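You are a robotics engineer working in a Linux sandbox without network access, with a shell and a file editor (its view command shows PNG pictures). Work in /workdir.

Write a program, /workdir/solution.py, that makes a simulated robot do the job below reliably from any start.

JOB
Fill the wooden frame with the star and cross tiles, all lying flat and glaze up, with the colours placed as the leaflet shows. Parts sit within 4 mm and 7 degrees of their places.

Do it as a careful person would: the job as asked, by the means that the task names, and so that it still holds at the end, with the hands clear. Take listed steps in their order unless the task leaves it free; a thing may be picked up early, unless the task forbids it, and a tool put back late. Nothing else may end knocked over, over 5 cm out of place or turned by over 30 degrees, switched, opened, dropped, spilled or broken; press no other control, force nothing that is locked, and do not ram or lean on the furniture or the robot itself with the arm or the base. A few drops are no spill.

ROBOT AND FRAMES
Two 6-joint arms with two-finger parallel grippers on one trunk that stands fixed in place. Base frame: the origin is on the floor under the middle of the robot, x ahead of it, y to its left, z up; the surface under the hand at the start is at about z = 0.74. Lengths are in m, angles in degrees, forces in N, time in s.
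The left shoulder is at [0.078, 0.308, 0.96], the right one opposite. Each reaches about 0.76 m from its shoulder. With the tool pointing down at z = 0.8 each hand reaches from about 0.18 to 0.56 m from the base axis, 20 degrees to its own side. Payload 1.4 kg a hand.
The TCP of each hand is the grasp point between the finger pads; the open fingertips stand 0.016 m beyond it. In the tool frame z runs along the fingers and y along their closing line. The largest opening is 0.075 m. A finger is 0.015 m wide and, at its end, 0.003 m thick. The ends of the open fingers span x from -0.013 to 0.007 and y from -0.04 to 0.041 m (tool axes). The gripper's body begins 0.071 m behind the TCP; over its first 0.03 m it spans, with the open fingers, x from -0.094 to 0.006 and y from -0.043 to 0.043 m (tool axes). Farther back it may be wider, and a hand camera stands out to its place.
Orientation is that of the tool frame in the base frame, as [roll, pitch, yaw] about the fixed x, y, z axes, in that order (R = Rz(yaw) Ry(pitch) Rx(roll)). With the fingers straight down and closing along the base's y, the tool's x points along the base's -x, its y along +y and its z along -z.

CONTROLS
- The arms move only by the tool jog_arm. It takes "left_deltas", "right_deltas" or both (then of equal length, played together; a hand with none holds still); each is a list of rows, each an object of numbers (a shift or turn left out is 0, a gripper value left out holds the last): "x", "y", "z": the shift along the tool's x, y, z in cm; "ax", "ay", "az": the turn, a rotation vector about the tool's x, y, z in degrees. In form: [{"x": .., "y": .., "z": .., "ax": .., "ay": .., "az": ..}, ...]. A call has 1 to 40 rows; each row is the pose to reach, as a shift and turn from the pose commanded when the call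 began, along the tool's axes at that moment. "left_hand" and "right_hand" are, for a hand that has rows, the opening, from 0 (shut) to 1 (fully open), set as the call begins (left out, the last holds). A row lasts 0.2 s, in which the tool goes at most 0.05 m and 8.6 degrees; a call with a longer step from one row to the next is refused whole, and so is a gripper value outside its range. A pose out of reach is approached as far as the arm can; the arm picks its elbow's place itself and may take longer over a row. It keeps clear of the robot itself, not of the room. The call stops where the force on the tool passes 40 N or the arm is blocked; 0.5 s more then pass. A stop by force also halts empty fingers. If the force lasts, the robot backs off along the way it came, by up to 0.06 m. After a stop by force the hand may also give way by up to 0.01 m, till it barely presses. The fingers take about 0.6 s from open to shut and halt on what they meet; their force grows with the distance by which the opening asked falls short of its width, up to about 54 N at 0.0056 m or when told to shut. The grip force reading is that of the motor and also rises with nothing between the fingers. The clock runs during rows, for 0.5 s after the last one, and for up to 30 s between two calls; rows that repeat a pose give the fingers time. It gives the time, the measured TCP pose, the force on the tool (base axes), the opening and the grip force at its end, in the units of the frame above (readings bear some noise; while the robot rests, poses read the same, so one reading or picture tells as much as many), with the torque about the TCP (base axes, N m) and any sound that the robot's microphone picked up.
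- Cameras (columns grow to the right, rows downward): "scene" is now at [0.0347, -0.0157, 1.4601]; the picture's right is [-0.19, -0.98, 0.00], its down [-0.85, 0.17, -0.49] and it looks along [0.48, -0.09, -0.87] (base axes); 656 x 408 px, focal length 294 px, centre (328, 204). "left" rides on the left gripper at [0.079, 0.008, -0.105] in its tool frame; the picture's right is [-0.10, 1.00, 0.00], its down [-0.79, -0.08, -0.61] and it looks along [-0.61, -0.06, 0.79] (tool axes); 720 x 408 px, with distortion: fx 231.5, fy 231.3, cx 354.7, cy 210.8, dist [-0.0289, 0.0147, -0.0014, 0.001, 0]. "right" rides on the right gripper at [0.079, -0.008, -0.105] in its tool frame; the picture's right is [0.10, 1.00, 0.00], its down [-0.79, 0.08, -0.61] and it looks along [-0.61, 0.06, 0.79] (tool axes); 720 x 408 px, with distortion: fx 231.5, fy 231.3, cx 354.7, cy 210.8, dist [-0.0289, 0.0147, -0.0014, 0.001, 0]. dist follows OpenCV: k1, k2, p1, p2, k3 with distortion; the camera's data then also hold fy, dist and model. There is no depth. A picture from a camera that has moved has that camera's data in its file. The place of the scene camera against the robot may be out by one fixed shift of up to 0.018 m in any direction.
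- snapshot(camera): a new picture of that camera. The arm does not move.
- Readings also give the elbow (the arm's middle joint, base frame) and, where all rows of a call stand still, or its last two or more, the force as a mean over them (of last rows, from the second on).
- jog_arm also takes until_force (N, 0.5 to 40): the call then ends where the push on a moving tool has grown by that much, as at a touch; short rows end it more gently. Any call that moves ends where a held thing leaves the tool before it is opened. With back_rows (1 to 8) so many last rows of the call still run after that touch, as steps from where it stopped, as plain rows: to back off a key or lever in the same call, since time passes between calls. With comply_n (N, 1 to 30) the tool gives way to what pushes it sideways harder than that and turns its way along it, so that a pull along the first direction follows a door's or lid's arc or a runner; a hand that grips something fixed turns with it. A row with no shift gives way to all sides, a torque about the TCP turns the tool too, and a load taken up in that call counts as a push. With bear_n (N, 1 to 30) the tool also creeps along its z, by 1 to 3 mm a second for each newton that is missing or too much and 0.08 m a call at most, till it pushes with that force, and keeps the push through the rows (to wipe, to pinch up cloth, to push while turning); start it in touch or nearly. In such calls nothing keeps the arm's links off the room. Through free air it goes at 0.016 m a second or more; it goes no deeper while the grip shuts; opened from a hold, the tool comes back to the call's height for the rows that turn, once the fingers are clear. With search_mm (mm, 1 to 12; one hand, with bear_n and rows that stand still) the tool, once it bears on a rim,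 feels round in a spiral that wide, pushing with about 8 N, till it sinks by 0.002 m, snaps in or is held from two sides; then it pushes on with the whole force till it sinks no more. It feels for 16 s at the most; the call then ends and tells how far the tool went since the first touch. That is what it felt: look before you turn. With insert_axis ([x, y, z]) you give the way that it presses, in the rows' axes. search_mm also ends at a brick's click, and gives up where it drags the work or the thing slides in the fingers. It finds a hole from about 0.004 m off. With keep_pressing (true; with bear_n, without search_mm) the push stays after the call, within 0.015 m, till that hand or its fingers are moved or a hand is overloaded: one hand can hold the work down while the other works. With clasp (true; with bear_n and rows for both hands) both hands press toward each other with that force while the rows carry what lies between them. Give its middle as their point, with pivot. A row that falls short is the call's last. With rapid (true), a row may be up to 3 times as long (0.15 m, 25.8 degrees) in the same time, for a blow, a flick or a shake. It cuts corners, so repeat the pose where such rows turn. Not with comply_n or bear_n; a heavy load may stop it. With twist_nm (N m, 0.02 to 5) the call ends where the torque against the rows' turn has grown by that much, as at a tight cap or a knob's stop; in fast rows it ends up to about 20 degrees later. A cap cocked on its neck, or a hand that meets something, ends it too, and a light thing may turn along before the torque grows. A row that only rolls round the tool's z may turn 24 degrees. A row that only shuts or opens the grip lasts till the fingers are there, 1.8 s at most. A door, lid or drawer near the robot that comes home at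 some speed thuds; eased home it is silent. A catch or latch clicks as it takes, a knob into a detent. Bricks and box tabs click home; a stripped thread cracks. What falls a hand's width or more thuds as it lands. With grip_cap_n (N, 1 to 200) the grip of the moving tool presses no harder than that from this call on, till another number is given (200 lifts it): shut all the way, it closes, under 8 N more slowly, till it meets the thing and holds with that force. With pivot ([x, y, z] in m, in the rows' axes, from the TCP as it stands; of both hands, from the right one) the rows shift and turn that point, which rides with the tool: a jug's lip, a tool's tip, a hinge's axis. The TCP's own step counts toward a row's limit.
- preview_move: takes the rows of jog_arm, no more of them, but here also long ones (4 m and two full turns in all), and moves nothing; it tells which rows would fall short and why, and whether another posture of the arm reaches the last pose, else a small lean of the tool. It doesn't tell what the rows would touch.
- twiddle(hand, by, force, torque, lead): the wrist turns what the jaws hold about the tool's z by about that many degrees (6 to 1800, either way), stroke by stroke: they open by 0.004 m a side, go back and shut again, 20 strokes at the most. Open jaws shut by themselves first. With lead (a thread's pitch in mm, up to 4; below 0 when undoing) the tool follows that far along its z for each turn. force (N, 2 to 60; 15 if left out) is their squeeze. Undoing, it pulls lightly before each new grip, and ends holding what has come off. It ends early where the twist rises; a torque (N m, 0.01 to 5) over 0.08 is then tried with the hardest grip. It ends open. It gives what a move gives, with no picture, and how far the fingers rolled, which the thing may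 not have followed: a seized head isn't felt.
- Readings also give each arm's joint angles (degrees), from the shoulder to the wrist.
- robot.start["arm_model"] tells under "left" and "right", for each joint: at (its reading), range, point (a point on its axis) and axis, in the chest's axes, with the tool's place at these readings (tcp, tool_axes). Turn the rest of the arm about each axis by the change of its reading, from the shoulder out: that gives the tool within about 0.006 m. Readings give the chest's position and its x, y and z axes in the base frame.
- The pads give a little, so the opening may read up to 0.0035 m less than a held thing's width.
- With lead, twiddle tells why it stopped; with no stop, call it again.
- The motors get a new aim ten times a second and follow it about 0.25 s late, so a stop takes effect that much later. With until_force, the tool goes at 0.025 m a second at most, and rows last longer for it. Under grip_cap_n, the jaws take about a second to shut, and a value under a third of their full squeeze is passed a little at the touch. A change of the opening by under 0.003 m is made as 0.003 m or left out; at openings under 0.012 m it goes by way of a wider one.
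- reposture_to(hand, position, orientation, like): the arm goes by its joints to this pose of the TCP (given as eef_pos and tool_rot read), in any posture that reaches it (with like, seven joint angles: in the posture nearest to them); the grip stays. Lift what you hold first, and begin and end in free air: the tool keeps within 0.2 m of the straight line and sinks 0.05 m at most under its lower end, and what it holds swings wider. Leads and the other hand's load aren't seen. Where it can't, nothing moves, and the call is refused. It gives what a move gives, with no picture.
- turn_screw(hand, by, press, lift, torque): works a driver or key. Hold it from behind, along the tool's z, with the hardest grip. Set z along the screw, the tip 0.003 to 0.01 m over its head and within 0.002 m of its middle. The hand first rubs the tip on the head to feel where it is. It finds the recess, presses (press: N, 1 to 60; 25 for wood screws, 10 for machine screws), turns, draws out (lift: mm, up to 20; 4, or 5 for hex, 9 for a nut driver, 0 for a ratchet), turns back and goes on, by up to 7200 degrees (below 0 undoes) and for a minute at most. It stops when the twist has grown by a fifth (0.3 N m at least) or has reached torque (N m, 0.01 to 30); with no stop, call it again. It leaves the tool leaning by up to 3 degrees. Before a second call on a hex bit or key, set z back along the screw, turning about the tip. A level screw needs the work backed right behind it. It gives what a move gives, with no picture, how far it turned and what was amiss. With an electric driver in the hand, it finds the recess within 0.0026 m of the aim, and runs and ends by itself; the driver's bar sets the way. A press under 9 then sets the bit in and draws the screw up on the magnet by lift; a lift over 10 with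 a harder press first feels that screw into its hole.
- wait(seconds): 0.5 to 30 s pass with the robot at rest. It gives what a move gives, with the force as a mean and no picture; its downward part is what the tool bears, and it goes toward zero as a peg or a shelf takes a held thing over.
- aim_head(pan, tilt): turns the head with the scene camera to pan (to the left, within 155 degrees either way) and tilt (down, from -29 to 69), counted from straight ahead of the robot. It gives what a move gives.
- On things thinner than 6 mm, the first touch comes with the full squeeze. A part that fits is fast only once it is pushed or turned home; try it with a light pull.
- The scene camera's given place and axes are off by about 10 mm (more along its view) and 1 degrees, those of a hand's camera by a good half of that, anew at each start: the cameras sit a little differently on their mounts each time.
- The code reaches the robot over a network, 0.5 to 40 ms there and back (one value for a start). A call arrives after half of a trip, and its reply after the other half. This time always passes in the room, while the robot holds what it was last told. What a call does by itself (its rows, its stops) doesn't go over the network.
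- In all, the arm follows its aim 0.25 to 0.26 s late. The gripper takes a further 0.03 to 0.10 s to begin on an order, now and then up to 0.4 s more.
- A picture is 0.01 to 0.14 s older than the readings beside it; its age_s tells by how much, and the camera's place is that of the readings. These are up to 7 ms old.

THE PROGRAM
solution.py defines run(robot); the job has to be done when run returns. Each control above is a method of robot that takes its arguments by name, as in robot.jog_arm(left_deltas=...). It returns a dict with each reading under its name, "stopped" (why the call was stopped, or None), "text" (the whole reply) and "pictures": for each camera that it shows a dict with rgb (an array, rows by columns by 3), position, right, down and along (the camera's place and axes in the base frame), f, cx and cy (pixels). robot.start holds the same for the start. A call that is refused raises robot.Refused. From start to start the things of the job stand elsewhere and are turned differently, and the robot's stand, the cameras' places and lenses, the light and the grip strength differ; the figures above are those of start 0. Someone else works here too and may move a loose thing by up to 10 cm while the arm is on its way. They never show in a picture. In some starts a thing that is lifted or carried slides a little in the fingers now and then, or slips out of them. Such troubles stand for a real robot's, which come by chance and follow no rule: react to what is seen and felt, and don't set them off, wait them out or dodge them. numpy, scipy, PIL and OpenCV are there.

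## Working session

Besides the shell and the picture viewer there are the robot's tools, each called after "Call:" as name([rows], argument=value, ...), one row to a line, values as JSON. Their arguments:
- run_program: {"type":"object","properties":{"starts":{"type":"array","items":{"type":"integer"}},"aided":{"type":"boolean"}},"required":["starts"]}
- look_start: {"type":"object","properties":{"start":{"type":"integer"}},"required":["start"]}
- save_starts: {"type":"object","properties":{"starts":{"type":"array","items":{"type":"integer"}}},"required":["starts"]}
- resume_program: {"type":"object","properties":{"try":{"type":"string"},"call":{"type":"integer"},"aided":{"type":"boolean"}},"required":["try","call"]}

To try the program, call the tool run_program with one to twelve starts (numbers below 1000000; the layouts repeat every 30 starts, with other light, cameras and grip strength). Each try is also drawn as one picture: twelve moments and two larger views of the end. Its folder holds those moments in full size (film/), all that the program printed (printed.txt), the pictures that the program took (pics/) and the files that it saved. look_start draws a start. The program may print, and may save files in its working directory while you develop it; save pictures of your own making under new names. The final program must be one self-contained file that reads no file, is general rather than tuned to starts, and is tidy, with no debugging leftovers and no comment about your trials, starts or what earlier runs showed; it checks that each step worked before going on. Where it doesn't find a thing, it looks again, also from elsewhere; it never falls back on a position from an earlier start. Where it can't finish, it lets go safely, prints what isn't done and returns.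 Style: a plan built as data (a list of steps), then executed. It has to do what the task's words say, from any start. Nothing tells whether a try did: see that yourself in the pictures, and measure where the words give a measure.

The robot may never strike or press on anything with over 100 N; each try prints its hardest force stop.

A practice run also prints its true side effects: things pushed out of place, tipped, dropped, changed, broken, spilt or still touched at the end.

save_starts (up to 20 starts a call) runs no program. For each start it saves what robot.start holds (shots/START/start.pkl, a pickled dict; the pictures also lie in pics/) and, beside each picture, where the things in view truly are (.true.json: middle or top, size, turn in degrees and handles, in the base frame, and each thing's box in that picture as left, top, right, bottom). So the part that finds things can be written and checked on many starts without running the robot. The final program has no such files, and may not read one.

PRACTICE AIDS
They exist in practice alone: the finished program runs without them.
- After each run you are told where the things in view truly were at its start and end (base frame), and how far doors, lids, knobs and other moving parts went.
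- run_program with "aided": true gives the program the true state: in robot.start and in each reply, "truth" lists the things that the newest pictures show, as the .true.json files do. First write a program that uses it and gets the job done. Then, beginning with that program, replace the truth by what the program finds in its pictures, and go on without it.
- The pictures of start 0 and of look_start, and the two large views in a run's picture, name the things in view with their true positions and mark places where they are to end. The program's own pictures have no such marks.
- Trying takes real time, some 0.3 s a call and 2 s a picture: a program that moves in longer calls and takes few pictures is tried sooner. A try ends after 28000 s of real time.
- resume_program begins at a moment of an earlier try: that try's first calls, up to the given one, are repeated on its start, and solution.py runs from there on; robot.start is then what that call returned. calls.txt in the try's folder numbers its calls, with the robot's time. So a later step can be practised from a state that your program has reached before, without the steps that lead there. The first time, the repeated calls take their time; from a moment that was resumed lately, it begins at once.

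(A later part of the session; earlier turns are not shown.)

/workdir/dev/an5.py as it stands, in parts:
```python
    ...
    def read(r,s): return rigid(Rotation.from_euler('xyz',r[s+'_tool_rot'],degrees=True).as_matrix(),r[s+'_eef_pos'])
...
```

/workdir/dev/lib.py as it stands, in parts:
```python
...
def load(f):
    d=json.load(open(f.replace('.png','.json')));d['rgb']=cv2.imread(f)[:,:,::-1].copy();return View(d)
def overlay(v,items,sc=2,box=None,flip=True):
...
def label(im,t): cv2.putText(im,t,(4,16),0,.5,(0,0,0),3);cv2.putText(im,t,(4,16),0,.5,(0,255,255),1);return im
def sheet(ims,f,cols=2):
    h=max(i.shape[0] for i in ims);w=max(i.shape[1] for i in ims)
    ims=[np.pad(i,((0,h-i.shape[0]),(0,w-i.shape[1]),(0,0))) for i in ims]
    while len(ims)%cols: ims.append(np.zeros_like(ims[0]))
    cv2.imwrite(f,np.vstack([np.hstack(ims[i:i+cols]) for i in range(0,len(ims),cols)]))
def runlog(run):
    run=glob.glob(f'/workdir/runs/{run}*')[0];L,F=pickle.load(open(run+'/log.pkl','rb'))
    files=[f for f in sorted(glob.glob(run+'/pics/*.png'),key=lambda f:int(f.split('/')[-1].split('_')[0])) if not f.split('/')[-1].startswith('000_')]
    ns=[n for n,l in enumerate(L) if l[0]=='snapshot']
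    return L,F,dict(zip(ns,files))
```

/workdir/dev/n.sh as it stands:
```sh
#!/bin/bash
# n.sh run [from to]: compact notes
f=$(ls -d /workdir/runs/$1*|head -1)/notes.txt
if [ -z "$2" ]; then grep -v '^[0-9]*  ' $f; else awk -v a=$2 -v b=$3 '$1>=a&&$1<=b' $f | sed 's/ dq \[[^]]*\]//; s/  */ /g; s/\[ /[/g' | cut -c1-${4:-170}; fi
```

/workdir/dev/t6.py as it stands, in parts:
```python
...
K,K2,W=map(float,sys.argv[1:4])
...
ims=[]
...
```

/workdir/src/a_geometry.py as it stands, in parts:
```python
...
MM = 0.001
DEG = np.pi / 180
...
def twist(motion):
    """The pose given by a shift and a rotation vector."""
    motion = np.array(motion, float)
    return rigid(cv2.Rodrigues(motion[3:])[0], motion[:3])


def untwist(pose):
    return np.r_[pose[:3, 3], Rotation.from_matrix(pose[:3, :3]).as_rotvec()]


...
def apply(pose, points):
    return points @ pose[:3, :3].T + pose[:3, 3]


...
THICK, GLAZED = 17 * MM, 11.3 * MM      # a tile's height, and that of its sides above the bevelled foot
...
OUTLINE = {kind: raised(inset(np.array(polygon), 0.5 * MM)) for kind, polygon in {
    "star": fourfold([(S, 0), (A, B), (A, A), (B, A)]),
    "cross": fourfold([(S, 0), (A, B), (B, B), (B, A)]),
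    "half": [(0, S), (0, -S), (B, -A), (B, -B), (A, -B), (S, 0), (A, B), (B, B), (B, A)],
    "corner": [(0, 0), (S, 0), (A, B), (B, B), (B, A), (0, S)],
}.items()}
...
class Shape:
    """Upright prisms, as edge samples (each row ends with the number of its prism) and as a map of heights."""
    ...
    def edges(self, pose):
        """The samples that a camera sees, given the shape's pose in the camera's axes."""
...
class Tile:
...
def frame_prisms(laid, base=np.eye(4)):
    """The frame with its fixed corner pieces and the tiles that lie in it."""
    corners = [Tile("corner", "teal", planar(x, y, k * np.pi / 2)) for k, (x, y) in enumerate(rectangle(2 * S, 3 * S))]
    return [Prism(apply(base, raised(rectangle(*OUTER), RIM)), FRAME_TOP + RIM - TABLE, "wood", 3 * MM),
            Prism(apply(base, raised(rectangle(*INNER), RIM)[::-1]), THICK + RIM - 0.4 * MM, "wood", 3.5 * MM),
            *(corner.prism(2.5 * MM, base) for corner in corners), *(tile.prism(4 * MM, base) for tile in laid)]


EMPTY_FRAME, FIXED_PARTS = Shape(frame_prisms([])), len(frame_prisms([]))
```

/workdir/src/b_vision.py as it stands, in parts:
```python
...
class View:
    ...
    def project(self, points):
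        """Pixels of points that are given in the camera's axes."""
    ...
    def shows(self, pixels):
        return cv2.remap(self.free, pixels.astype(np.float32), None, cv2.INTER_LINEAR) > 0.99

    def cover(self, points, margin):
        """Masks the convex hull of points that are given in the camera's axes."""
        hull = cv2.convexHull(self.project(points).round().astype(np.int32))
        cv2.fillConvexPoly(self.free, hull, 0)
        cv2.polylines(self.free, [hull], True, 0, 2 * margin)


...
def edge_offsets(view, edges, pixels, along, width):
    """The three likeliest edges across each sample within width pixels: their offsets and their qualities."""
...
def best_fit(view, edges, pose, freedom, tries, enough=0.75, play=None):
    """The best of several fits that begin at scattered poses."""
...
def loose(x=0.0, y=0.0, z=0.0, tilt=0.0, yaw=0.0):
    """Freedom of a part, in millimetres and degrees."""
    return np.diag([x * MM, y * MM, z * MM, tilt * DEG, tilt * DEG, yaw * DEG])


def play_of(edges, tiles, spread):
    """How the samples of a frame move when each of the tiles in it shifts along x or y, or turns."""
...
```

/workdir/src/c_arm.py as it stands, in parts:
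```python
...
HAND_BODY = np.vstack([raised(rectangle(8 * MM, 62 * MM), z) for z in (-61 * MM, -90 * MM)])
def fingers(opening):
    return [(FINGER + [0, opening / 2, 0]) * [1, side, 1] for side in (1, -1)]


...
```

```bash
cd /workdir; dev/n.sh 022_start23 | cut -c1-220; cat runs/022_start23/printed.txt
```

```text
6 SURVEY (481 -30 775.0 8.6)
11 CALIBRATE left True [-4.6 -2.2  3.1  0.7  0.2  0.2] sc 0.89
18 CALIBRATE right True [-1.7 -7.0 -5.5  0.5  0.2  0.3] sc 0.84
22 SURVEY (481 -30 775.0 8.5)
22 WORK PLACE (335 -4 775.0 -8.0)
37 !!! None ["right hand out of reach, approached as far as the arm can: row 2 (row 2: the arm would meet the robot's body; short by 0.004 m and 0.0 degrees)"]
78 ROUTE 0.8
78 PICK right half teal (382 -335 765.2 63.9) tilt 5 w 31 op 51 cost 0.1 q [ -5  32 113  30  92  21]
96 INSERT (64 32 0.0 180.0) aside [-1.0 -0.0] q [ 46  53  71  51  88 -35]
104 SEAT lowest 1.3 snug [-1.1  0.0]
110 MEASURE half (64 32 0.0 180.0) [-0.2 -1.6  0.0  0.0  0.0 -0.3]  T[ 0.6 -2.7 -0.5  0.0] sc 0.80
110 ROUTE 1.3
110 PICK right half teal (360 -410 764.6 -13.7) tilt 5 w 31 op 51 cost 0.7 q [-24  30 116  33  95  79]
120 INSERT (64 -32 0.0 180.0) aside [-1.0 -0.0] q [ 41  44  88  44  87 -41]
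127 SEAT lowest 1.3 snug [-1.1  0.0]
133 MEASURE half (64 -32 0.0 180.0) [ 0.2 -0.7  0.0  0.0  0.0  0.5]  T[ 0.2 -1.0 -0.5  0.0] sc 0.81
133 ROUTE 1.4
133 PICK right half teal (466 -233 759.1 -101.3) tilt 5 w 31 op 51 cost 0.1 q [ 6 46 89 40 92 17]
142 INSERT (0 96 0.0 -90.0) aside [-0.0 -1.0] q [49 56 67 54 94 58]
152 SEAT lowest 1.3 snug [-1.1  0.0]
160 MEASURE half (0 96 0.0 -90.0) [-0.2 -1.7  0.0  0.0  0.0 -0.9]  T[-0.3 -3.1 -0.5  0.0] sc 0.62 0.64
160 ROUTE 0.5
160 PICK left star yellow (402 266 763.7 -1.9) tilt 5 w 55 op 75 cost 0.1 q [ -7  34 109  32  91  17]
170 INSERT (32 64 0.0 0.0) aside [-1.5 -0.0] q [-36  48  81  46  90  -4]
171 !!! stopped in row 8 (left hand): the held thing left the tool; the commanded pose is now the measured one []
171 !!! text ['stopped in row 8 (left hand): the held thing left the tool; the commanded pose is now the measured one']
172 TROUBLE in travel the arm was stopped on its way sc 0.69
178 ROUTE 0.6
178 PICK left star yellow (365 157 762.1 -3.5) tilt 5 w 55 op 75 cost 0.1 q [-30  27 123  15  80  -3]
189 INSERT (32 64 0.0 0.0) aside [-2.0  0.5] q [-37  45  87  43  90  -7]
197 SEAT lowest 8.2 snug [0.8 0.8]
203 MEASURE star (32 64 0.0 0.0) [-0.1  0.5  0.0  0.0  0.0  0.0]  T[-1.0  1.2 -0.5  0.0] sc 0.87
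203 ROUTE 0.6
203 PICK left star white (482 359 760.9 16.8) tilt 5 w 55 op 75 cost 0.1 q [ 7 50 81 44 91 13]
207 TROUBLE in see_tile the tile is not where it was sc 0.12
213 ROUTE 1.4
213 PICK left star white (509 209 763.2 14.7) tilt 15 w 55 op 75 cost 0.4 q [-12  49  82  39  79 -48]
222 INSERT (32 0 0.0 -45.0) aside [-1.5  0.7] q [-45  44  89  33  86 -14]
228 SEAT lowest 8.4 snug [0.8 0.8]
238 MEASURE star (32 0 0.0 -45.0) [-0.4 -0.5  0.0  0.0  0.0 -0.1]  T[-0.8 -0.2 -0.5  0.0] sc 0.86
238 ROUTE 0.8
238 PICK left star blue (399 373 762.9 28.3) tilt 10 w 55 op 75 cost 0.1 q [ 12  31 114  24  91   6]
247 INSERT (32 -64 0.0 0.0) aside [-1.5  0.2] q [-50  55  67  47  87 -19]
253 SEAT lowest 10.3 snug [1.1 0.0]
259 MEASURE star (32 -64 0.0 0.0) [ 0.3 -0.7  0.0  0.0  0.0 -0.9]  T[-0.6  0.7 -0.5  0.0] sc 0.55 0.58
259 ROUTE inf
262 SURVEY (320 -22 775.0 -9.5)
262 DETOUR 10.1
262 PICK right half teal (398 -94 774.2 -166.9) tilt 30 w 31 op 45 cost 3.1 q [ 26  43  91  57  92 103]
264 TROUBLE in approach things have changed about the tile sc 0.32
268 ROUTE inf
271 SURVEY (320 -22 775.0 -9.5)
271 DETOUR inf
271 ROUTE inf
273 SURVEY (320 -22 775.0 -9.5)
273 DETOUR inf
273 ROUTE inf
275 SURVEY (320 -22 775.0 -9.5)
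275 DETOUR inf
277 SURVEY (320 -22 775.0 -9.6)
277 WORK PLACE (335 -2 775.0 -8.0)
277 ROUTE inf
279 SURVEY (320 -22 775.0 -9.5)
279 DETOUR inf
279 ROUTE inf
281 SURVEY (320 -22 775.0 -9.5)
281 DETOUR inf
281 ROUTE inf
283 SURVEY (320 -22 775.0 -9.5)
283 DETOUR inf
285 SURVEY (321 -22 775.0 -9.5)
285 WORK PLACE (335 -2 775.0 -8.0)
285 ROUTE inf
287 SURVEY (320 -22 775.0 -9.5)
287 DETOUR inf
287 ROUTE inf
289 SURVEY (320 -22 775.0 -9.4)
289 DETOUR inf
289 ROUTE inf
291 SURVEY (320 -22 775.0 -9.5)
291 DETOUR inf
END real time 495 clock 455.8 calls 291
Setback in lay('star', 'yellow', 1, 2, 0): the arm was stopped on its way
Setback in lay('star', 'white', 1, 0, 0): the tile is not where it was
Setback in lay('half', 'teal', 0, -3, 90): things have changed about the tile
Setback in lay('half', 'teal', 0, -3, 90): the tile cannot be taken to its slot
Setback in lay('half', 'teal', 0, -3, 90): the tile cannot be taken to its slot
Setback in lay('half', 'teal', 0, -3, 90): the tile cannot be taken to its slot
Not done: stopped at lay('half', 'teal', 0, -3, 90); tiles not laid: [('half', 'teal', 0, -3, 90), ('cross', 'teal', 0, 1, 0), ('cross', 'teal', 0, -1, 0), ('star', 'blue', -1, 2, 0), ('star', 'white', -1, 0, 0), ('star', 'yellow', -1, -2, 0), ('half', 'teal', -2, 1, 0), ('half', 'teal', -2, -1, 0)]
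```

```bash
cd /workdir; ls runs/022_start4 runs/022_start4/film; sed -n 20,56p runs/022_start4/calls.txt | cut -c1-200; python3 - <<'E'
import pickle,numpy as np
L,F=pickle.load(open('runs/022_start4/log.pkl','rb'))
for n in range(23,54):
    name,kw,d=L[n]
    fr=[t for t in d.get('truth',[]) or [] if t['name']=='tile frame']
    print(n,name,d.get('clock'),[ (np.round(d[s+'_eef_pos'],3).tolist(),d[s+'_opening'],d[s+'_ft_force']) for s in ('left',) if s+'_eef_pos' in d], (fr[0]['centre'],fr[0]['yaw']) if fr else '')
E
```

```text
runs/022_start4:
calls.txt
film
film.png
log.pkl
notes.txt
pics
printed.txt
solution.py

runs/022_start4/film:
00_0s.png
01_7s.png
02_12s.png
03_24s.png
04_31s.png
05_43s.png
06_48s.png
07_62s.png
08_69s.png
09_80s.png
10_81s.png
11_83s.png
20 30.1 s jog_arm
21 31.1 s aim_head
22 31.1 s snapshot
23 37.2 s jog_arm
24 37.2 s snapshot
25 40.3 s jog_arm
26 40.3 s snapshot
27 43.3 s jog_arm
28 43.3 s snapshot
29 44.9 s jog_arm
30 44.9 s snapshot
31 46.4 s jog_arm
32 46.4 s snapshot
33 48.4 s jog_arm
34 48.4 s snapshot
35 50.1 s jog_arm
36 50.9 s reposture_to
37 52.4 s jog_arm
38 53.9 s jog_arm
39 55.6 s jog_arm
40 57.1 s jog_arm
41 61.8 s jog_arm
42 62.8 s aim_head
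43 62.8 s snapshot
44 68.6 s jog_arm
45 68.6 s snapshot
46 70.8 s jog_arm
47 72.3 s jog_arm
48 74.2 s jog_arm
49 75.7 s jog_arm
50 80.0 s jog_arm
51 81.0 s aim_head
52 81.0 s snapshot
53 82.8 s aim_head
54 82.8 s snapshot
23 jog_arm 37.2 [([0.385, 0.102, 0.827], 0.04, [-1.7, 1.7, 0.1])] ([0.489, 0.08, 0.757], -92.0)
24 snapshot None [] ([0.489, 0.08, 0.757], -92.0)
25 jog_arm 40.3 [([0.416, 0.092, 0.793], 0.04, [-1.8, 1.5, 1.2])] ([0.489, 0.08, 0.757], -92.0)
26 snapshot None [] ([0.489, 0.08, 0.757], -92.0)
27 jog_arm 43.3 [([0.418, 0.092, 0.776], 0.04, [-0.7, 1.0, 0.9])] ([0.489, 0.08, 0.757], -92.0)
28 snapshot None [] ([0.489, 0.08, 0.757], -92.0)
29 jog_arm 44.9 [([0.418, 0.092, 0.776], 0.0178, [-0.6, -0.3, 3.9])] ([0.49, 0.08, 0.757], -92.0)
30 snapshot None [] ([0.49, 0.08, 0.757], -92.0)
31 jog_arm 46.4 [([0.41, 0.092, 0.773], 0.0185, [8.9, -0.4, 1.6])] ([0.486, 0.079, 0.757], -93.0)
32 snapshot None [] ([0.486, 0.079, 0.757], -93.0)
33 jog_arm 48.4 [([0.336, 0.086, 0.774], 0.0186, [9.6, 0.2, 0.5])] ([0.412, 0.065, 0.758], -99.0)
34 snapshot None [] ([0.412, 0.065, 0.758], -99.0)
35 jog_arm 50.1 [([0.26, 0.06, 0.779], 0.0, [0.3, 1.6, 0.5])] ([0.374, 0.056, 0.757], -97.0)
36 reposture_to 50.9 [([0.26, 0.059, 0.779], 0.0, [-0.5, 0.2, -0.4])] ([0.374, 0.056, 0.757], -97.0)
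37 jog_arm 52.4 [([0.26, 0.06, 0.779], 0.0, [-0.1, -0.2, 0.2])] ([0.374, 0.056, 0.757], -97.0)
38 jog_arm 53.9 [([0.26, 0.059, 0.779], 0.006, [-0.5, 0.0, -0.2])] ([0.374, 0.056, 0.757], -97.0)
39 jog_arm 55.6 [([0.26, 0.061, 0.795], 0.006, [0.0, 0.2, -1.1])] ([0.374, 0.056, 0.757], -97.0)
40 jog_arm 57.1 [([0.259, 0.062, 0.831], 0.0749, [-0.4, 0.4, -0.5])] ([0.374, 0.056, 0.757], -97.0)
41 jog_arm 61.8 [([0.238, 0.45, 0.942], 0.0749, [0.3, -1.9, -1.2])] ([0.374, 0.056, 0.757], -97.0)
42 aim_head 62.8 [([0.238, 0.449, 0.942], 0.0749, [-0.6, -0.6, -1.6])] ([0.374, 0.056, 0.757], -97.0)
43 snapshot None [] ([0.374, 0.056, 0.757], -97.0)
44 jog_arm 68.6 [([0.238, 0.45, 0.943], 0.0749, [-1.2, -0.9, -0.8])] ([0.298, 0.026, 0.757], -97.0)
45 snapshot None [] ([0.298, 0.026, 0.757], -97.0)
46 jog_arm 70.8 [([0.238, 0.45, 0.943], 0.0749, [-2.0, -1.3, -1.0])] ([0.298, 0.026, 0.757], -97.0)
47 jog_arm 72.3 [([0.239, 0.45, 0.943], 0.0749, [-0.4, -0.8, -1.0])] ([0.298, 0.026, 0.757], -97.0)
48 jog_arm 74.2 [([0.239, 0.45, 0.943], 0.0749, [-1.0, -0.2, -0.4])] ([0.298, 0.026, 0.757], -97.0)
49 jog_arm 75.7 [([0.239, 0.45, 0.943], 0.0749, [-2.0, -1.6, -0.1])] ([0.298, 0.026, 0.757], -97.0)
50 jog_arm 80.0 [([0.239, 0.45, 0.943], 0.0749, [-0.6, -1.3, -0.6])] ([0.298, 0.026, 0.757], -97.0)
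51 aim_head 81.0 [([0.239, 0.45, 0.943], 0.0749, [-1.7, -0.7, -0.7])] ([0.298, 0.026, 0.757], -97.0)
52 snapshot None [] ([0.298, 0.026, 0.757], -97.0)
53 aim_head 82.8 [([0.239, 0.45, 0.943], 0.0749, [-0.9, -0.4, 0.0])] ([0.298, 0.026, 0.757], -97.0)
```

```bash
cd /workdir; dev/n.sh 022_start23 78 160 200 | grep -v ' move' | grep -v spot
```

```text
78 ROUTE 0.8
78 PICK right half teal (382 -335 765.2 63.9) tilt 5 w 31 op 51 cost 0.1 q [-5 32 113 30 92 21]
83 tile (381 -335 760.4 63.6) sc 0.68 seen 1.00 OFF [0.4 4.4 13.0 0.2 0.2 0.1]
85 tile (382 -335 760.5 64.3) sc 0.69 seen 1.00 OFF [-0.2 1.7 12.9 -0.4 0.6 -0.7]
87 tile (381 -334 760.8 63.9) sc 0.70 seen 1.00 OFF [-0.4 0.5 -1.5 0.1 0.5 0.4]
89 tile (380 -334 760.7 63.9) sc 0.68 seen 1.00 OFF [0.2 -0.1 3.0 -0.0 0.4 0.1]
91 tile (380 -334 761.3 64.3) sc 0.66 seen 1.00 OFF [0.8 -2.2 -2.3 -0.4 0.7 -0.8]
93 tile (380 -334 761.2 63.9) sc 0.68 seen 1.00 OFF [-0.0 -0.6 0.9 -0.2 0.6 0.4]
95 held [0.5 0.2 -1.3 0.3 -1.0 0.3] sc 0.68 seen 0.70 op 29.7 
96 INSERT (64 32 0.0 180.0) aside [-1.0 -0.0] q [46 53 71 51 88 -35]
98 held [-0.1 5.1 -0.9 -0.5 -1.2 0.5] sc 0.75 seen 0.72 op 29.5 SLID
98 frame (339 -8 775.0 -8.6) sc 0.71 seen 0.55 OFF [-1.2 11.7 29.9 -0.5 -0.7 -0.9] miss 11.7 T[-0.7 10.3 30.5 1.0]
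100 held [-0.1 5.0 -0.9 -0.9 -1.6 0.5] sc 0.67 seen 0.74 op 29.5 
100 frame (340 -8 775.0 -8.6) sc 0.71 seen 0.52 OFF [3.6 3.4 20.9 -0.0 -1.2 0.1] miss 5.2 T[3.9 1.9 21.5 1.0]
102 held [-0.0 4.9 -0.9 -0.5 -1.6 0.4] sc 0.67 seen 0.74 op 29.5 
102 frame (340 -7 775.0 -8.6) sc 0.69 seen 0.51 OFF [1.4 1.2 20.6 -0.3 -0.6 -0.2] miss 2.0 T[2.2 -0.4 21.5 1.0]
104 held [-0.0 5.1 -0.9 -0.4 -1.6 0.4] sc 0.69 seen 0.74 op 29.5 
104 frame (340 -7 775.0 -8.5) sc 0.72 seen 0.49 OFF [0.1 -0.3 7.8 -0.1 -0.6 0.1] miss 0.4 T[0.4 -1.7 8.5 1.0]
104 SEAT lowest 1.3 snug [-1.1 0.0]
106 held [0.0 5.0 -0.9 -0.6 -1.7 0.8] sc 0.67 seen 0.74 op 29.5 
106 frame (340 -7 775.0 -8.7) sc 0.72 seen 0.49 OFF [-0.9 -1.0 4.1 -0.2 -0.5 0.4] miss 1.5 T[-0.5 -1.9 4.5 1.0]
110 frame (340 -8 775.0 -8.8) sc 0.72 seen 0.63 
110 MEASURE half (64 32 0.0 180.0) [-0.2 -1.6 0.0 0.0 0.0 -0.3] T[0.6 -2.7 -0.5 0.0] sc 0.80
110 ROUTE 1.3
110 PICK right half teal (360 -410 764.6 -13.7) tilt 5 w 31 op 51 cost 0.7 q [-24 30 116 33 95 79]
115 tile (360 -407 761.5 -14.4) sc 0.83 seen 1.00 OFF [0.5 0.7 10.8 0.2 -0.0 0.1]
117 tile (360 -406 761.5 -14.4) sc 0.81 seen 1.00 OFF [0.6 0.3 -0.5 0.4 0.5 -0.1]
119 held [0.1 -0.2 0.6 -0.6 -0.1 -0.5] sc 0.74 seen 0.69 op 29.5 
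120 INSERT (64 -32 0.0 180.0) aside [-1.0 -0.0] q [41 44 88 44 87 -41]
123 held [-0.0 -0.7 0.6 -0.4 -0.5 0.6] sc 0.58 seen 0.69 op 29.5 
123 frame (337 -10 775.0 -9.2) sc 0.66 seen 0.74 OFF [-1.5 5.1 37.2 1.6 -1.0 0.9] miss 6.1 T[-0.9 4.9 37.5 2.0]
125 held [0.0 -0.6 0.6 -0.6 -0.7 0.7] sc 0.68 seen 0.70 op 29.5 
125 frame (337 -10 775.0 -9.1) sc 0.67 seen 0.74 OFF [0.6 0.7 23.6 0.1 -0.2 0.1] miss 1.0 T[0.2 -1.0 23.5 1.0]
127 held [0.0 -0.9 0.6 -0.7 -0.1 0.6] sc 0.73 seen 0.69 op 29.5 
127 frame (338 -10 775.0 -9.1) sc 0.67 seen 0.71 OFF [1.4 -0.6 6.6 0.3 -0.3 -0.2] miss 1.6 T[1.3 -1.8 6.5 1.0]
127 SEAT lowest 1.3 snug [-1.1 0.0]
129 held [0.1 -0.9 0.6 -0.7 -0.1 0.8] sc 0.65 seen 0.70 op 29.5 
129 frame (338 -10 775.0 -9.1) sc 0.67 seen 0.72 OFF [0.1 -0.9 3.4 0.3 0.1 0.0] miss 0.9 T[0.3 -2.0 3.5 1.0]
133 frame (337 -11 775.0 -9.1) sc 0.70 seen 0.88 
133 MEASURE half (64 -32 0.0 180.0) [0.2 -0.7 0.0 0.0 0.0 0.5] T[0.2 -1.0 -0.5 0.0] sc 0.81
133 ROUTE 1.4
133 PICK right half teal (466 -233 759.1 -101.3) tilt 5 w 31 op 51 cost 0.1 q [6 46 89 40 92 17]
137 tile (469 -237 756.9 -101.8) sc 0.71 seen 1.00 OFF [0.7 -1.8 12.9 -0.2 0.2 0.1]
139 tile (470 -236 757.6 -102.0) sc 0.71 seen 1.00 OFF [0.1 -0.6 -0.6 -0.1 0.3 -0.1]
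141 held [-0.7 -0.0 0.8 0.0 -0.6 0.6] sc 0.66 seen 0.72 op 29.5 
142 INSERT (0 96 0.0 -90.0) aside [-0.0 -1.0] q [49 56 67 54 94 58]
144 held [-0.8 -0.1 0.9 0.4 -1.0 0.6] sc 0.63 seen 0.72 op 29.5 
144 frame (339 -10 775.0 -9.1) sc 0.59 seen 0.84 OFF [7.6 -5.3 34.0 0.6 -1.6 0.0] miss 9.6 T[8.8 -8.6 37.5 1.0]
146 held [-0.8 -0.0 0.9 0.2 -1.4 0.5] sc 0.63 seen 0.72 op 29.5 
146 frame (340 -11 775.0 -9.2) sc 0.58 seen 0.83 OFF [2.4 -2.3 22.0 0.1 -1.0 -0.1] miss 3.5 T[3.4 -6.5 25.5 1.0]
148 held [-0.8 -0.1 0.9 0.4 -1.2 0.5] sc 0.65 seen 0.72 op 29.5 
148 frame (340 -11 775.0 -9.2) sc 0.59 seen 0.82 OFF [1.6 -1.8 21.8 0.4 -0.7 0.4] miss 2.6 T[2.2 -5.7 25.5 1.0]
150 held [-0.8 -0.2 0.9 0.7 -1.1 0.3] sc 0.66 seen 0.72 op 29.5 
150 frame (340 -10 775.0 -9.3) sc 0.57 seen 0.81 OFF [1.2 -1.4 22.2 0.9 -0.5 -0.1] miss 1.8 T[2.0 -4.7 25.5 1.0]
152 held [-0.9 -0.2 0.9 0.3 -1.0 -0.2] sc 0.57 seen 0.72 op 29.5 
152 frame (339 -10 775.0 -9.1) sc 0.59 seen 0.75 OFF [-0.2 1.2 6.5 0.6 -0.7 -0.6] miss 1.4 T[0.7 -2.9 10.5 1.0]
152 SEAT lowest 1.3 snug [-1.1 0.0]
154 held [-1.0 -0.3 0.8 -0.1 -1.4 0.3] sc 0.58 seen 0.72 op 29.5 
154 frame (338 -10 775.0 -9.1) sc 0.62 seen 0.71 OFF [-2.3 1.8 2.7 0.3 -0.7 0.5] miss 3.0 T[-1.5 -2.2 6.5 1.0]
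156 held [-1.0 -0.2 0.8 -0.1 -1.0 0.1] sc 0.55 seen 0.72 op 29.5 
156 frame (339 -10 775.0 -9.4) sc 0.59 seen 0.72 OFF [-2.2 0.1 2.8 0.0 -0.3 0.1] miss 2.2 T[-1.3 -3.2 6.5 1.0]
160 frame (340 -11 775.0 -9.1) sc 0.61 seen 0.95 
160 MEASURE half (0 96 0.0 -90.0) [-0.2 -1.7 0.0 0.0 0.0 -0.9] T[-0.3 -3.1 -0.5 0.0] sc 0.62 0.64
160 ROUTE 0.5
160 PICK left star yellow (402 266 763.7 -1.9) tilt 5 w 55 op 75 cost 0.1 q [-7 34 109 32 91 17]
```

```bash
cd /workdir; cat dev/ov.py; cat dev/t16.py; rm -f dev/a.png; python3 dev/ov.py 022_start23 2 2 auto 148 156
```

```text
# ov.py run cols scale box|auto|all|tile n...
exec(open('/workdir/dev/lib.py').read())
L,F,P=runlog(sys.argv[1]);ims=[];mode=sys.argv[4]
COL={'frame':(0,0,255),'tile':(255,0,255),'held':(255,0,255),'laid':(0,255,255),'bad':(255,255,0)}
for n in map(int,sys.argv[5:]):
    n=min(k for k in P if k>=n);v=load(P[n]);v.image=255*(v.image/255)**.8
    items=[(f['edges'].astype(float),f['pose'],COL[f['kind']]) for f in F if f['n']==n and f['kind'] not in os.environ.get('HIDE','')]
    if mode=='tile' and items:
        f=[f for f in F if f['n']==n];f=([x for x in f if x['kind']!='frame'] or f)[0];c=v.project(apply(f['pose'],f['edges'][:,:3].astype(float))).mean(0);box=np.maximum(np.r_[c-[95,80],c+[95,70]],0)
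    else: box=None if mode=='all' or (not items and mode in('auto','tile')) else 'auto' if mode=='auto' else tuple(map(int,mode.split(',')))
    ims.append(label(overlay(v,items,float(sys.argv[3]),box,'scene' not in P[n]),str(n)))
sheet(ims,'/workdir/dev/a.png',int(sys.argv[2]))
# articulated frame fit on logged pictures: t16.py run n...
exec(open('/workdir/dev/lib.py').read())
L,F,P=runlog(sys.argv[1]);ims=[]
def tiles_true(n):
    T=L[n][2].get('truth') or [];fr=[t for t in T if t['name']=='tile frame']
    if not fr: return None
    f=planar(*fr[0]['centre'][:2],wrap((fr[0]['yaw']+90)*DEG,np.pi),FRAME_TOP)
    return [(t['name'],apply(inv(f),np.array(t['centre']))[:2]) for t in T if t['name'].endswith(' tile')]
for n in map(int,sys.argv[2:]):
    n=min(k for k in P if k>=n);fr=[x for x in F if x['n']<=n and x['kind']=='frame'][-1];v=load(P[n]);v.pose=np.eye(4)
    held=[x for x in F if x['n']==n and x['kind']=='held']
    op=held[0]['op'] if held else .075
    for finger in fingers(op):
        for part in (finger[:2],finger[1:]): v.cover(apply(inv(fr['cam']),part.reshape(-1,3)),2)
    v.cover(apply(inv(fr['cam']),HAND_BODY),4)
    if held: k=held[0]['tile'][0];v.cover(apply(held[0]['pose'],np.vstack([OUTLINE[k],OUTLINE[k]-[0,0,THICK]])),2)
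    laid=[Tile(k,c,slot_pose(*p)) for k,c,*p in LEAFLET[:len(fr['laid'])]];shape=Shape(frame_prisms(laid));e=shape.edges(fr['pose'])
    free=np.hstack([loose(3,3,0,0,1.5),loose(1,1,2,.6,.5)])
    a=best_fit(v,e,fr['pose'],free,3,.9);t0=time.time();sp=1*MM;pl_=play_of(e,laid,sp);b=best_fit(v,e,fr['pose'],free,3,.9,pl_);dt=time.time()-t0
    am=b.amounts[:3*len(laid)].reshape(-1,3)
    print(n,'logged %.2f rigid %.2f artic %.2f seen %.2f  %.1fs'%(fr['score'],a.score,b.score,b.seen,dt),'moved',untwist(inv(fr['pose'])@b.pose)/np.repeat([MM,DEG],3))
    print('   ',' '.join('%s(%.1f %.1f %.1f)'%(t.kind[0],m[0],m[1],m[2]*sp/S/DEG) for t,m in zip(laid,am)))
    T=tiles_true(n)
    if T:
        s=''
        for t in laid:
            c=apply(t.pose,np.array([15.9*MM*(t.kind=='half'),0,0]))[:2];m=min(T,key=lambda u:norm(u[1]-c));s+=' %s(%.1f %.1f)    '%(t.kind[0],*(m[1]-c)*1e3)
        print('   '+s)
    e2=e.copy();e2[:,:3]+=pl_@b.amounts[:3*len(laid)]
    ims.append(label(overlay(v,[(e2,b.pose,(0,0,255))],3,'auto'),str(n)))
sheet(ims,'/workdir/dev/a.png',2)
```

View /workdir/dev/a.png

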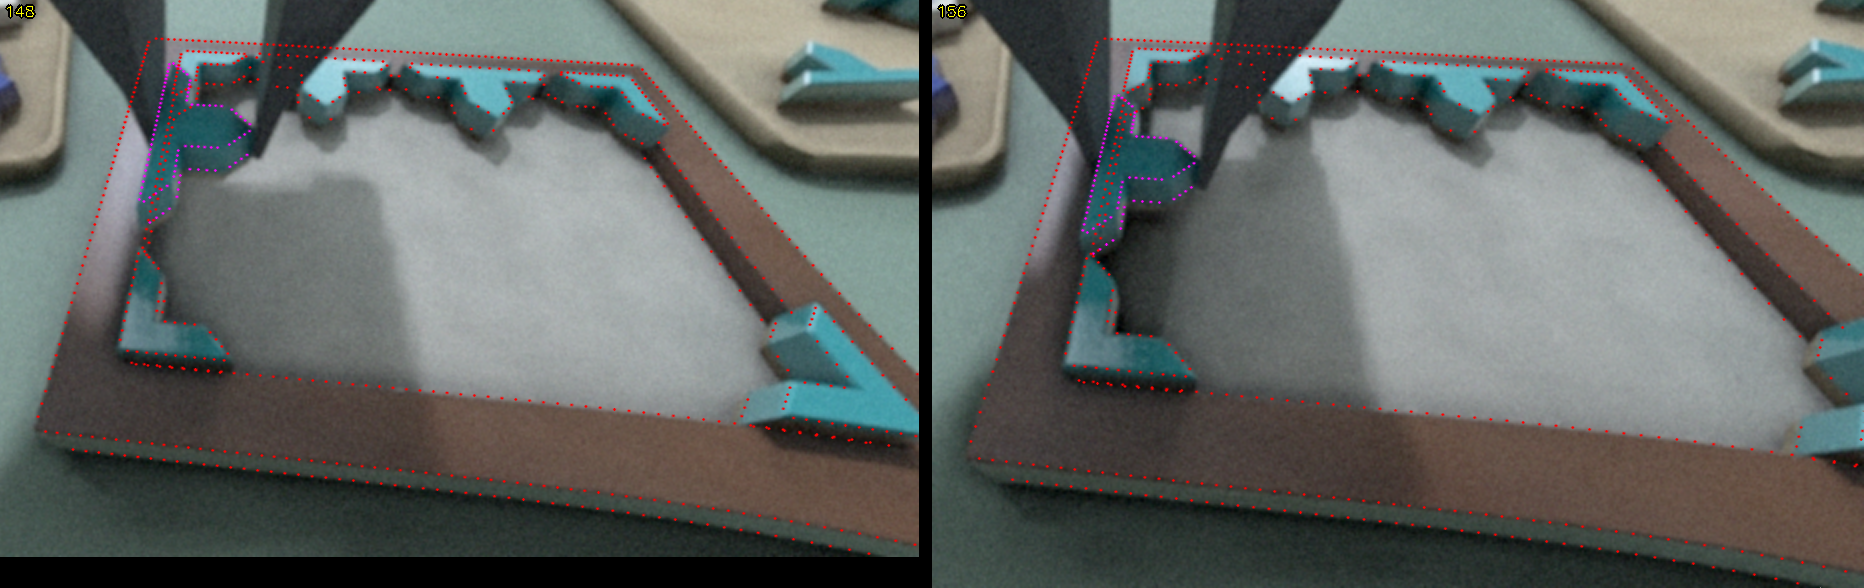

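```bash
cd /workdir; cat dev/lib.py; cat > dev/t18.py <<'E'
# free 6-DOF refit of frame on logged pictures, optionally with intrinsics: t18.py run n...
exec(open('/workdir/dev/lib.py').read())
L,F,P=runlog(sys.argv[1]);ims=[]
def truth(n,name):
    for k in range(n,0,-1):
        T=L[k][2].get('truth')
        if T: return [t for t in T if t['name']==name]
for n in map(int,sys.argv[2:]):
    n=min(k for k in P if k>=n);fr=[x for x in F if x['n']<=n and x['kind']=='frame'][-1];v=load(P[n]);v.pose=np.eye(4)
    held=[x for x in F if x['n']==n and x['kind']=='held']
    op=held[0]['op'] if held else .075
    for finger in fingers(op):
        for part in (finger[:2],finger[1:]): v.cover(apply(inv(fr['cam']),part.reshape(-1,3)),2)
    v.cover(apply(inv(fr['cam']),HAND_BODY),4)
    if held: k=held[0]['tile'][0];v.cover(apply(held[0]['pose'],np.vstack([OUTLINE[k],OUTLINE[k]-[0,0,THICK]])),2)
    laid=[Tile(k,c,p) for k,c,p in fr['laid']];shape=Shape(frame_prisms(laid));e=shape.edges(fr['pose'])
    pl_=play_of(e,laid,.7*MM)
    b=best_fit(v,e,fr['pose'],loose(4,4,4,2,2),30,.95,pl_)
    print(n,'logged %.2f free %.2f'%(fr['score'],b.score),'moved',untwist(inv(fr['pose'])@b.pose)/np.repeat([MM,DEG],3), v.focus,v.centre,v.distortion)
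    if held:
        for p in (fr['pose'],b.pose): print('    held in frame',untwist(inv(p)@held[0]['pose'])/np.repeat([MM,DEG],3))
    e2=e.copy();e2[:,:3]+=pl_@b.amounts[:3*len(laid)]
    ims.append(label(overlay(v,[(e2,b.pose,(0,0,255))],2,'auto'),str(n)))
sheet(ims,'/workdir/dev/a.png',2)
E
rm -f dev/a.png; python3 dev/t18.py 022_start23 148 156; dev/n.sh 022_start23 135 160 | grep -c .; awk '$1>=130&&$1<=160' runs/022_start23/notes.txt | grep -o '^[0-9]*\|dq \[[^]]*\]' | tr '\n' ' '
```

```text
import json,glob,pickle,sys,os,time
def src(*names):
    return '\n'.join(open('/workdir/src/'+f).read() for f in sorted(os.listdir('/workdir/src')) if f.endswith('.py') and (not names or f[0] in names))
exec(src(*os.environ.get('PARTS','')))
np.set_printoptions(precision=2,suppress=True,linewidth=200)
def load(f):
    d=json.load(open(f.replace('.png','.json')));d['rgb']=cv2.imread(f)[:,:,::-1].copy();return View(d)
def overlay(v,items,sc=2,box=None,flip=True):
    im=cv2.resize(v.image[:,:,::-1].astype(np.uint8),None,fx=sc,fy=sc,interpolation=cv2.INTER_CUBIC);allp=[]
    for edges,pose,col in items:
        px=v.project(apply(pose,edges[:,:3]));ok=v.shows(px[None])[0];allp.append(px)
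        for p,o in zip(px,ok):
            cv2.circle(im,tuple(((p+.5)*sc*16-8).astype(int).tolist()),int(6*sc) if o else 6,col if o else (128,128,128),-1,cv2.LINE_AA,4)
    if isinstance(box,str):
        a=np.vstack(allp);box=np.r_[np.maximum(a.min(0)-20,0),a.max(0)+20]
    if box is not None:
        b=(np.array(box)*sc).astype(int);im=im[b[1]:b[3],b[0]:b[2]]
    return im[::-1,::-1].copy() if flip else im
def label(im,t): cv2.putText(im,t,(4,16),0,.5,(0,0,0),3);cv2.putText(im,t,(4,16),0,.5,(0,255,255),1);return im
def sheet(ims,f,cols=2):
    h=max(i.shape[0] for i in ims);w=max(i.shape[1] for i in ims)
    ims=[np.pad(i,((0,h-i.shape[0]),(0,w-i.shape[1]),(0,0))) for i in ims]
    while len(ims)%cols: ims.append(np.zeros_like(ims[0]))
    cv2.imwrite(f,np.vstack([np.hstack(ims[i:i+cols]) for i in range(0,len(ims),cols)]))
def runlog(run):
    run=glob.glob(f'/workdir/runs/{run}*')[0];L,F=pickle.load(open(run+'/log.pkl','rb'))
    files=[f for f in sorted(glob.glob(run+'/pics/*.png'),key=lambda f:int(f.split('/')[-1].split('_')[0])) if not f.split('/')[-1].startswith('000_')]
    ns=[n for n,l in enumerate(L) if l[0]=='snapshot']
    return L,F,dict(zip(ns,files))
148 logged 0.59 free 0.60 moved [-0.12 -0.03 -0.    0.01 -0.08 -0.05] [231.5 231.3] [354.7 210.8] [-0.0289, 0.0147, -0.0014, 0.001, 0]
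    held in frame [ -1.84  94.7   21.84  -0.28  -0.89 -89.62]
    held in frame [ -1.77  94.73  21.82  -0.35  -0.84 -89.57]
156 logged 0.59 free 0.59 moved [ 0.01  0.01 -0.01 -0.01  0.01 -0.  ] [231.5 231.3] [354.7 210.8] [-0.0289, 0.0147, -0.0014, 0.001, 0]
    held in frame [  0.07  98.47   2.76  -0.21  -0.25 -89.91]
    held in frame [  0.06  98.47   2.78  -0.2   -0.25 -89.9 ]
32
133 dq [-0.2 -1.8  3.3 -3.4  0.4 -0.6] 133 133 133 135 136 137 dq [-0.0 -2.1  3.5 -3.5  0.2 -0.3] 138 139 dq [-0.1 -2.1  3.6 -3.9  0.1 -0.2] 141 142 144 144 dq [ 0.2 -1.9  3.9 -4.0  1.1 -0.1] 145 146 146 dq [ 0.3 -1.9  4.0 -3.9  1.3 -0.2] 147 148 148 dq [ 0.3 -1.9  4.0 -3.9  1.1 -0.2] 149 150 150 dq [ 0.3 -1.9  3.9 -4.0  1.2 -0.2] 151 152 152 dq [ 0.3 -1.9  3.9 -3.9  0.9 -0.2] 152 153 154 154 dq [ 0.3 -1.8  3.9 -3.9  1.2 -0.2] 155 156 156 dq [ 0.3 -1.9  4.0 -4.0  1.3 -0.2] 160 dq [ 0.3 -1.8  4.0 -4.1  1.3 -0.1] 160 160 160 
```

View /workdir/dev/a.png

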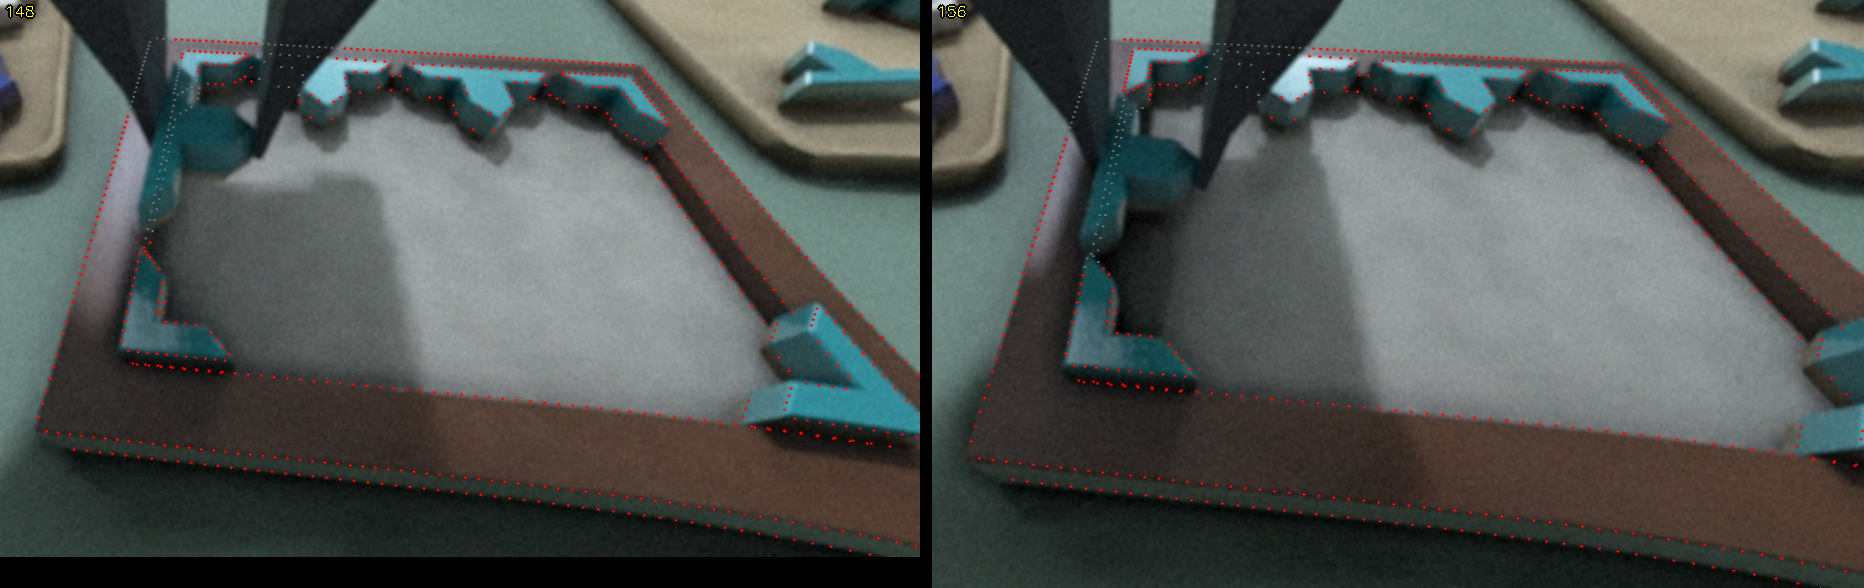

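```bash
cd /workdir; cat > dev/t19.py <<'E'
# bundle adjust intrinsics over frame pictures: t19.py run side
exec(open('/workdir/dev/lib.py').read())
L,F,P=runlog(sys.argv[1]);side=sys.argv[2]
items=[]
for fr in [x for x in F if x['kind']=='frame' and x.get('side')==side and x['score']>.5 and x['n'] in P][:int(sys.argv[3]) if len(sys.argv)>3 else 40]:
    n=fr['n'];v=load(P[n]);v.pose=np.eye(4)
    held=[x for x in F if x['n']==n and x['kind']=='held']
    for finger in fingers(fr['op']):
        for part in (finger[:2],finger[1:]): v.cover(apply(inv(fr['cam']),part.reshape(-1,3)),2)
    v.cover(apply(inv(fr['cam']),HAND_BODY),4)
    if held: k=held[0]['tile'][0];v.cover(apply(held[0]['pose'],np.vstack([OUTLINE[k],OUTLINE[k]-[0,0,THICK]])),2)
    e=fr['edges'].astype(float)
    if e.shape[1]>10: e=e[e[:,10]<FIXED_PARTS]
    items.append([n,v,e,fr['pose']])
f0=items[0][1].focus.copy();c0=items[0][1].centre.copy();d0=np.array(items[0][1].distortion,float)
def setlens(v,p): v.focus=f0*(1+p[0])*[1,1+p[5]];v.centre=c0+p[1:3];v.distortion=d0+[p[3],p[4],0,0,0]
p=np.zeros(6);sig=np.array([.05,10,10,.05,.02,.01])*np.array(eval(os.environ.get('FREE','[1,1,1,1,1,1]')))+1e-9
for it,width in enumerate((6,6,5,4,4,3,3,2,2,2)):
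    H=np.diag(1/sig**2);g=-p/sig**2;keep=[];sc=[]
    for item in items:
        n,v,e,pose=item;setlens(v,p)
        px=v.project(apply(pose,e[:,:3]));ok=v.shows(px[None])[0];e=e[ok];px=px[ok]
        al=v.project(apply(pose,e[:,:3]+1e-4*e[:,3:6]))-px;al/=norm(al,axis=1)[:,None];ac=al[:,::-1]*[-1,1]
        off,q=edge_offsets(v,e,px,al,width);blur=max(width/2.5,.8)
        m=q*np.exp(-.5*(off/blur)**2);w=m/(m.sum(1,keepdims=True)+.15);W=w.sum(1);r=(w*off).sum(1)
        sc.append(np.average((q*np.exp(-.5*(off/.7)**2)).max(1),weights=1-.7*e[:,9]))
        Jp=np.transpose([((v.project(apply(pose@twist(1e-5*o),e[:,:3]))-px)*ac).sum(1)/1e-5 for o in np.eye(6)]);Jl=[]
        for o in np.eye(6):
            setlens(v,p+1e-5*o);Jl.append(((v.project(apply(pose,e[:,:3]))-px)*ac).sum(1)/1e-5)
        Jl=np.transpose(Jl);setlens(v,p)
        A_=Jp.T@(Jp*W[:,None])+np.diag(1/np.array([.02]*3+[.1]*3)**2);B_=Jp.T@(Jl*W[:,None]);gp=Jp.T@r
        H=H+Jl.T@(Jl*W[:,None])-B_.T@inv(A_)@B_;g=g+Jl.T@r-B_.T@inv(A_)@gp;keep.append((A_,B_,gp))
    dp=np.linalg.solve(H,g)*1.3;p=p+dp
    for item,(A_,B_,gp) in zip(items,keep): item[3]=item[3]@twist(inv(A_)@(1.3*gp-B_@dp))
    if it in(0,9): print(it,'score %.3f'%np.mean(sc),'f %.3f c %.1f %.1f k1 %.4f k2 %.4f asp %.4f'%tuple(p),len(items))
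print('sd',np.sqrt(np.diag(inv(H))).round(4).tolist())
E
for r in "022_start23 right" "022_start23 left" "020 right" "020 left" "022_start4 left"; do echo $r; python3 dev/t19.py $r; done; python3 - <<'E'
import json,glob
for s in range(0,30,4):
    for c in('left','right','scene'):
        f=glob.glob(f'/workdir/shots/{s}/pics/*{c}.json')[0];d=json.load(open(f));print(s,c,{k:d.get(k) for k in('f','fy','cx','cy','dist')})
E
```

```text
022_start23 right
0 score 0.635 f -0.001 c -1.1 1.6 k1 -0.0035 k2 -0.0001 asp -0.0051 32
9 score 0.639 f -0.002 c -1.7 -0.7 k1 -0.0029 k2 0.0000 asp -0.0000 32
sd [0.0016, 0.1395, 0.5065, 0.0009, 0.0003, 0.001]
022_start23 left
0 score 0.705 f 0.009 c -0.8 4.3 k1 0.0070 k2 -0.0022 asp -0.0048 20
9 score 0.712 f 0.008 c -1.2 3.4 k1 0.0082 k2 -0.0025 asp 0.0032 20
sd [0.0023, 0.1635, 0.7621, 0.0015, 0.0005, 0.0019]
020 right
0 score 0.692 f -0.018 c -0.5 1.4 k1 0.0016 k2 -0.0034 asp -0.0097 40
9 score 0.691 f -0.010 c -0.9 -1.9 k1 -0.0006 k2 -0.0019 asp 0.0065 40
sd [0.0014, 0.1148, 0.4795, 0.0008, 0.0003, 0.0009]
020 left
0 score 0.625 f 0.008 c 0.3 5.3 k1 0.0014 k2 -0.0012 asp -0.0074 40
9 score 0.625 f 0.011 c -0.4 1.9 k1 0.0010 k2 -0.0014 asp 0.0116 40
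sd [0.0015, 0.0851, 0.5344, 0.0006, 0.0002, 0.0012]
022_start4 left
0 score 0.732 f 0.012 c 0.7 3.6 k1 -0.0049 k2 0.0006 asp -0.0097 7
9 score 0.725 f -0.013 c 1.1 -3.2 k1 0.0001 k2 -0.0024 asp -0.0008 7
sd [0.0042, 0.5298, 1.088, 0.0024, 0.0007, 0.0028]
0 left {'f': 231.5, 'fy': 231.3, 'cx': 354.7, 'cy': 210.8, 'dist': [-0.0289, 0.0147, -0.0014, 0.001, 0]}
0 right {'f': 231.5, 'fy': 231.3, 'cx': 354.7, 'cy': 210.8, 'dist': [-0.0289, 0.0147, -0.0014, 0.001, 0]}
0 scene {'f': 293.5, 'fy': None, 'cx': 328.0, 'cy': 204.0, 'dist': None}
4 left {'f': 231.5, 'fy': 231.3, 'cx': 354.7, 'cy': 210.8, 'dist': [-0.0289, 0.0147, -0.0014, 0.001, 0]}
4 right {'f': 231.5, 'fy': 231.3, 'cx': 354.7, 'cy': 210.8, 'dist': [-0.0289, 0.0147, -0.0014, 0.001, 0]}
4 scene {'f': 248.2, 'fy': None, 'cx': 328.0, 'cy': 204.0, 'dist': None}
8 left {'f': 231.5, 'fy': 231.3, 'cx': 354.7, 'cy': 210.8, 'dist': [-0.0289, 0.0147, -0.0014, 0.001, 0]}
8 right {'f': 231.5, 'fy': 231.3, 'cx': 354.7, 'cy': 210.8, 'dist': [-0.0289, 0.0147, -0.0014, 0.001, 0]}
8 scene {'f': 247.4, 'fy': None, 'cx': 328.0, 'cy': 204.0, 'dist': None}
12 left {'f': 231.5, 'fy': 231.3, 'cx': 354.7, 'cy': 210.8, 'dist': [-0.0289, 0.0147, -0.0014, 0.001, 0]}
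12 right {'f': 231.5, 'fy': 231.3, 'cx': 354.7, 'cy': 210.8, 'dist': [-0.0289, 0.0147, -0.0014, 0.001, 0]}
12 scene {'f': 264.2, 'fy': None, 'cx': 328.0, 'cy': 204.0, 'dist': None}
16 left {'f': 231.5, 'fy': 231.3, 'cx': 354.7, 'cy': 210.8, 'dist': [-0.0289, 0.0147, -0.0014, 0.001, 0]}
16 right {'f': 231.5, 'fy': 231.3, 'cx': 354.7, 'cy': 210.8, 'dist': [-0.0289, 0.0147, -0.0014, 0.001, 0]}
16 scene {'f': 279.3, 'fy': None, 'cx': 328.0, 'cy': 204.0, 'dist': None}
20 left {'f': 231.5, 'fy': 231.3, 'cx': 354.7, 'cy': 210.8, 'dist': [-0.0289, 0.0147, -0.0014, 0.001, 0]}
20 right {'f': 231.5, 'fy': 231.3, 'cx': 354.7, 'cy': 210.8, 'dist': [-0.0289, 0.0147, -0.0014, 0.001, 0]}
20 scene {'f': 320.5, 'fy': None, 'cx': 328.0, 'cy': 204.0, 'dist': None}
24 left {'f': 231.5, 'fy': 231.3, 'cx': 354.7, 'cy': 210.8, 'dist': [-0.0289, 0.0147, -0.0014, 0.001, 0]}
24 right {'f': 231.5, 'fy': 231.3, 'cx': 354.7, 'cy': 210.8, 'dist': [-0.0289, 0.0147, -0.0014, 0.001, 0]}
24 scene {'f': 243.5, 'fy': None, 'cx': 328.0, 'cy': 204.0, 'dist': None}
28 left {'f': 231.5, 'fy': 231.3, 'cx': 354.7, 'cy': 210.8, 'dist': [-0.0289, 0.0147, -0.0014, 0.001, 0]}
28 right {'f': 231.5, 'fy': 231.3, 'cx': 354.7, 'cy': 210.8, 'dist': [-0.0289, 0.0147, -0.0014, 0.001, 0]}
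28 scene {'f': 248.6, 'fy': None, 'cx': 328.0, 'cy': 204.0, 'dist': None}
```

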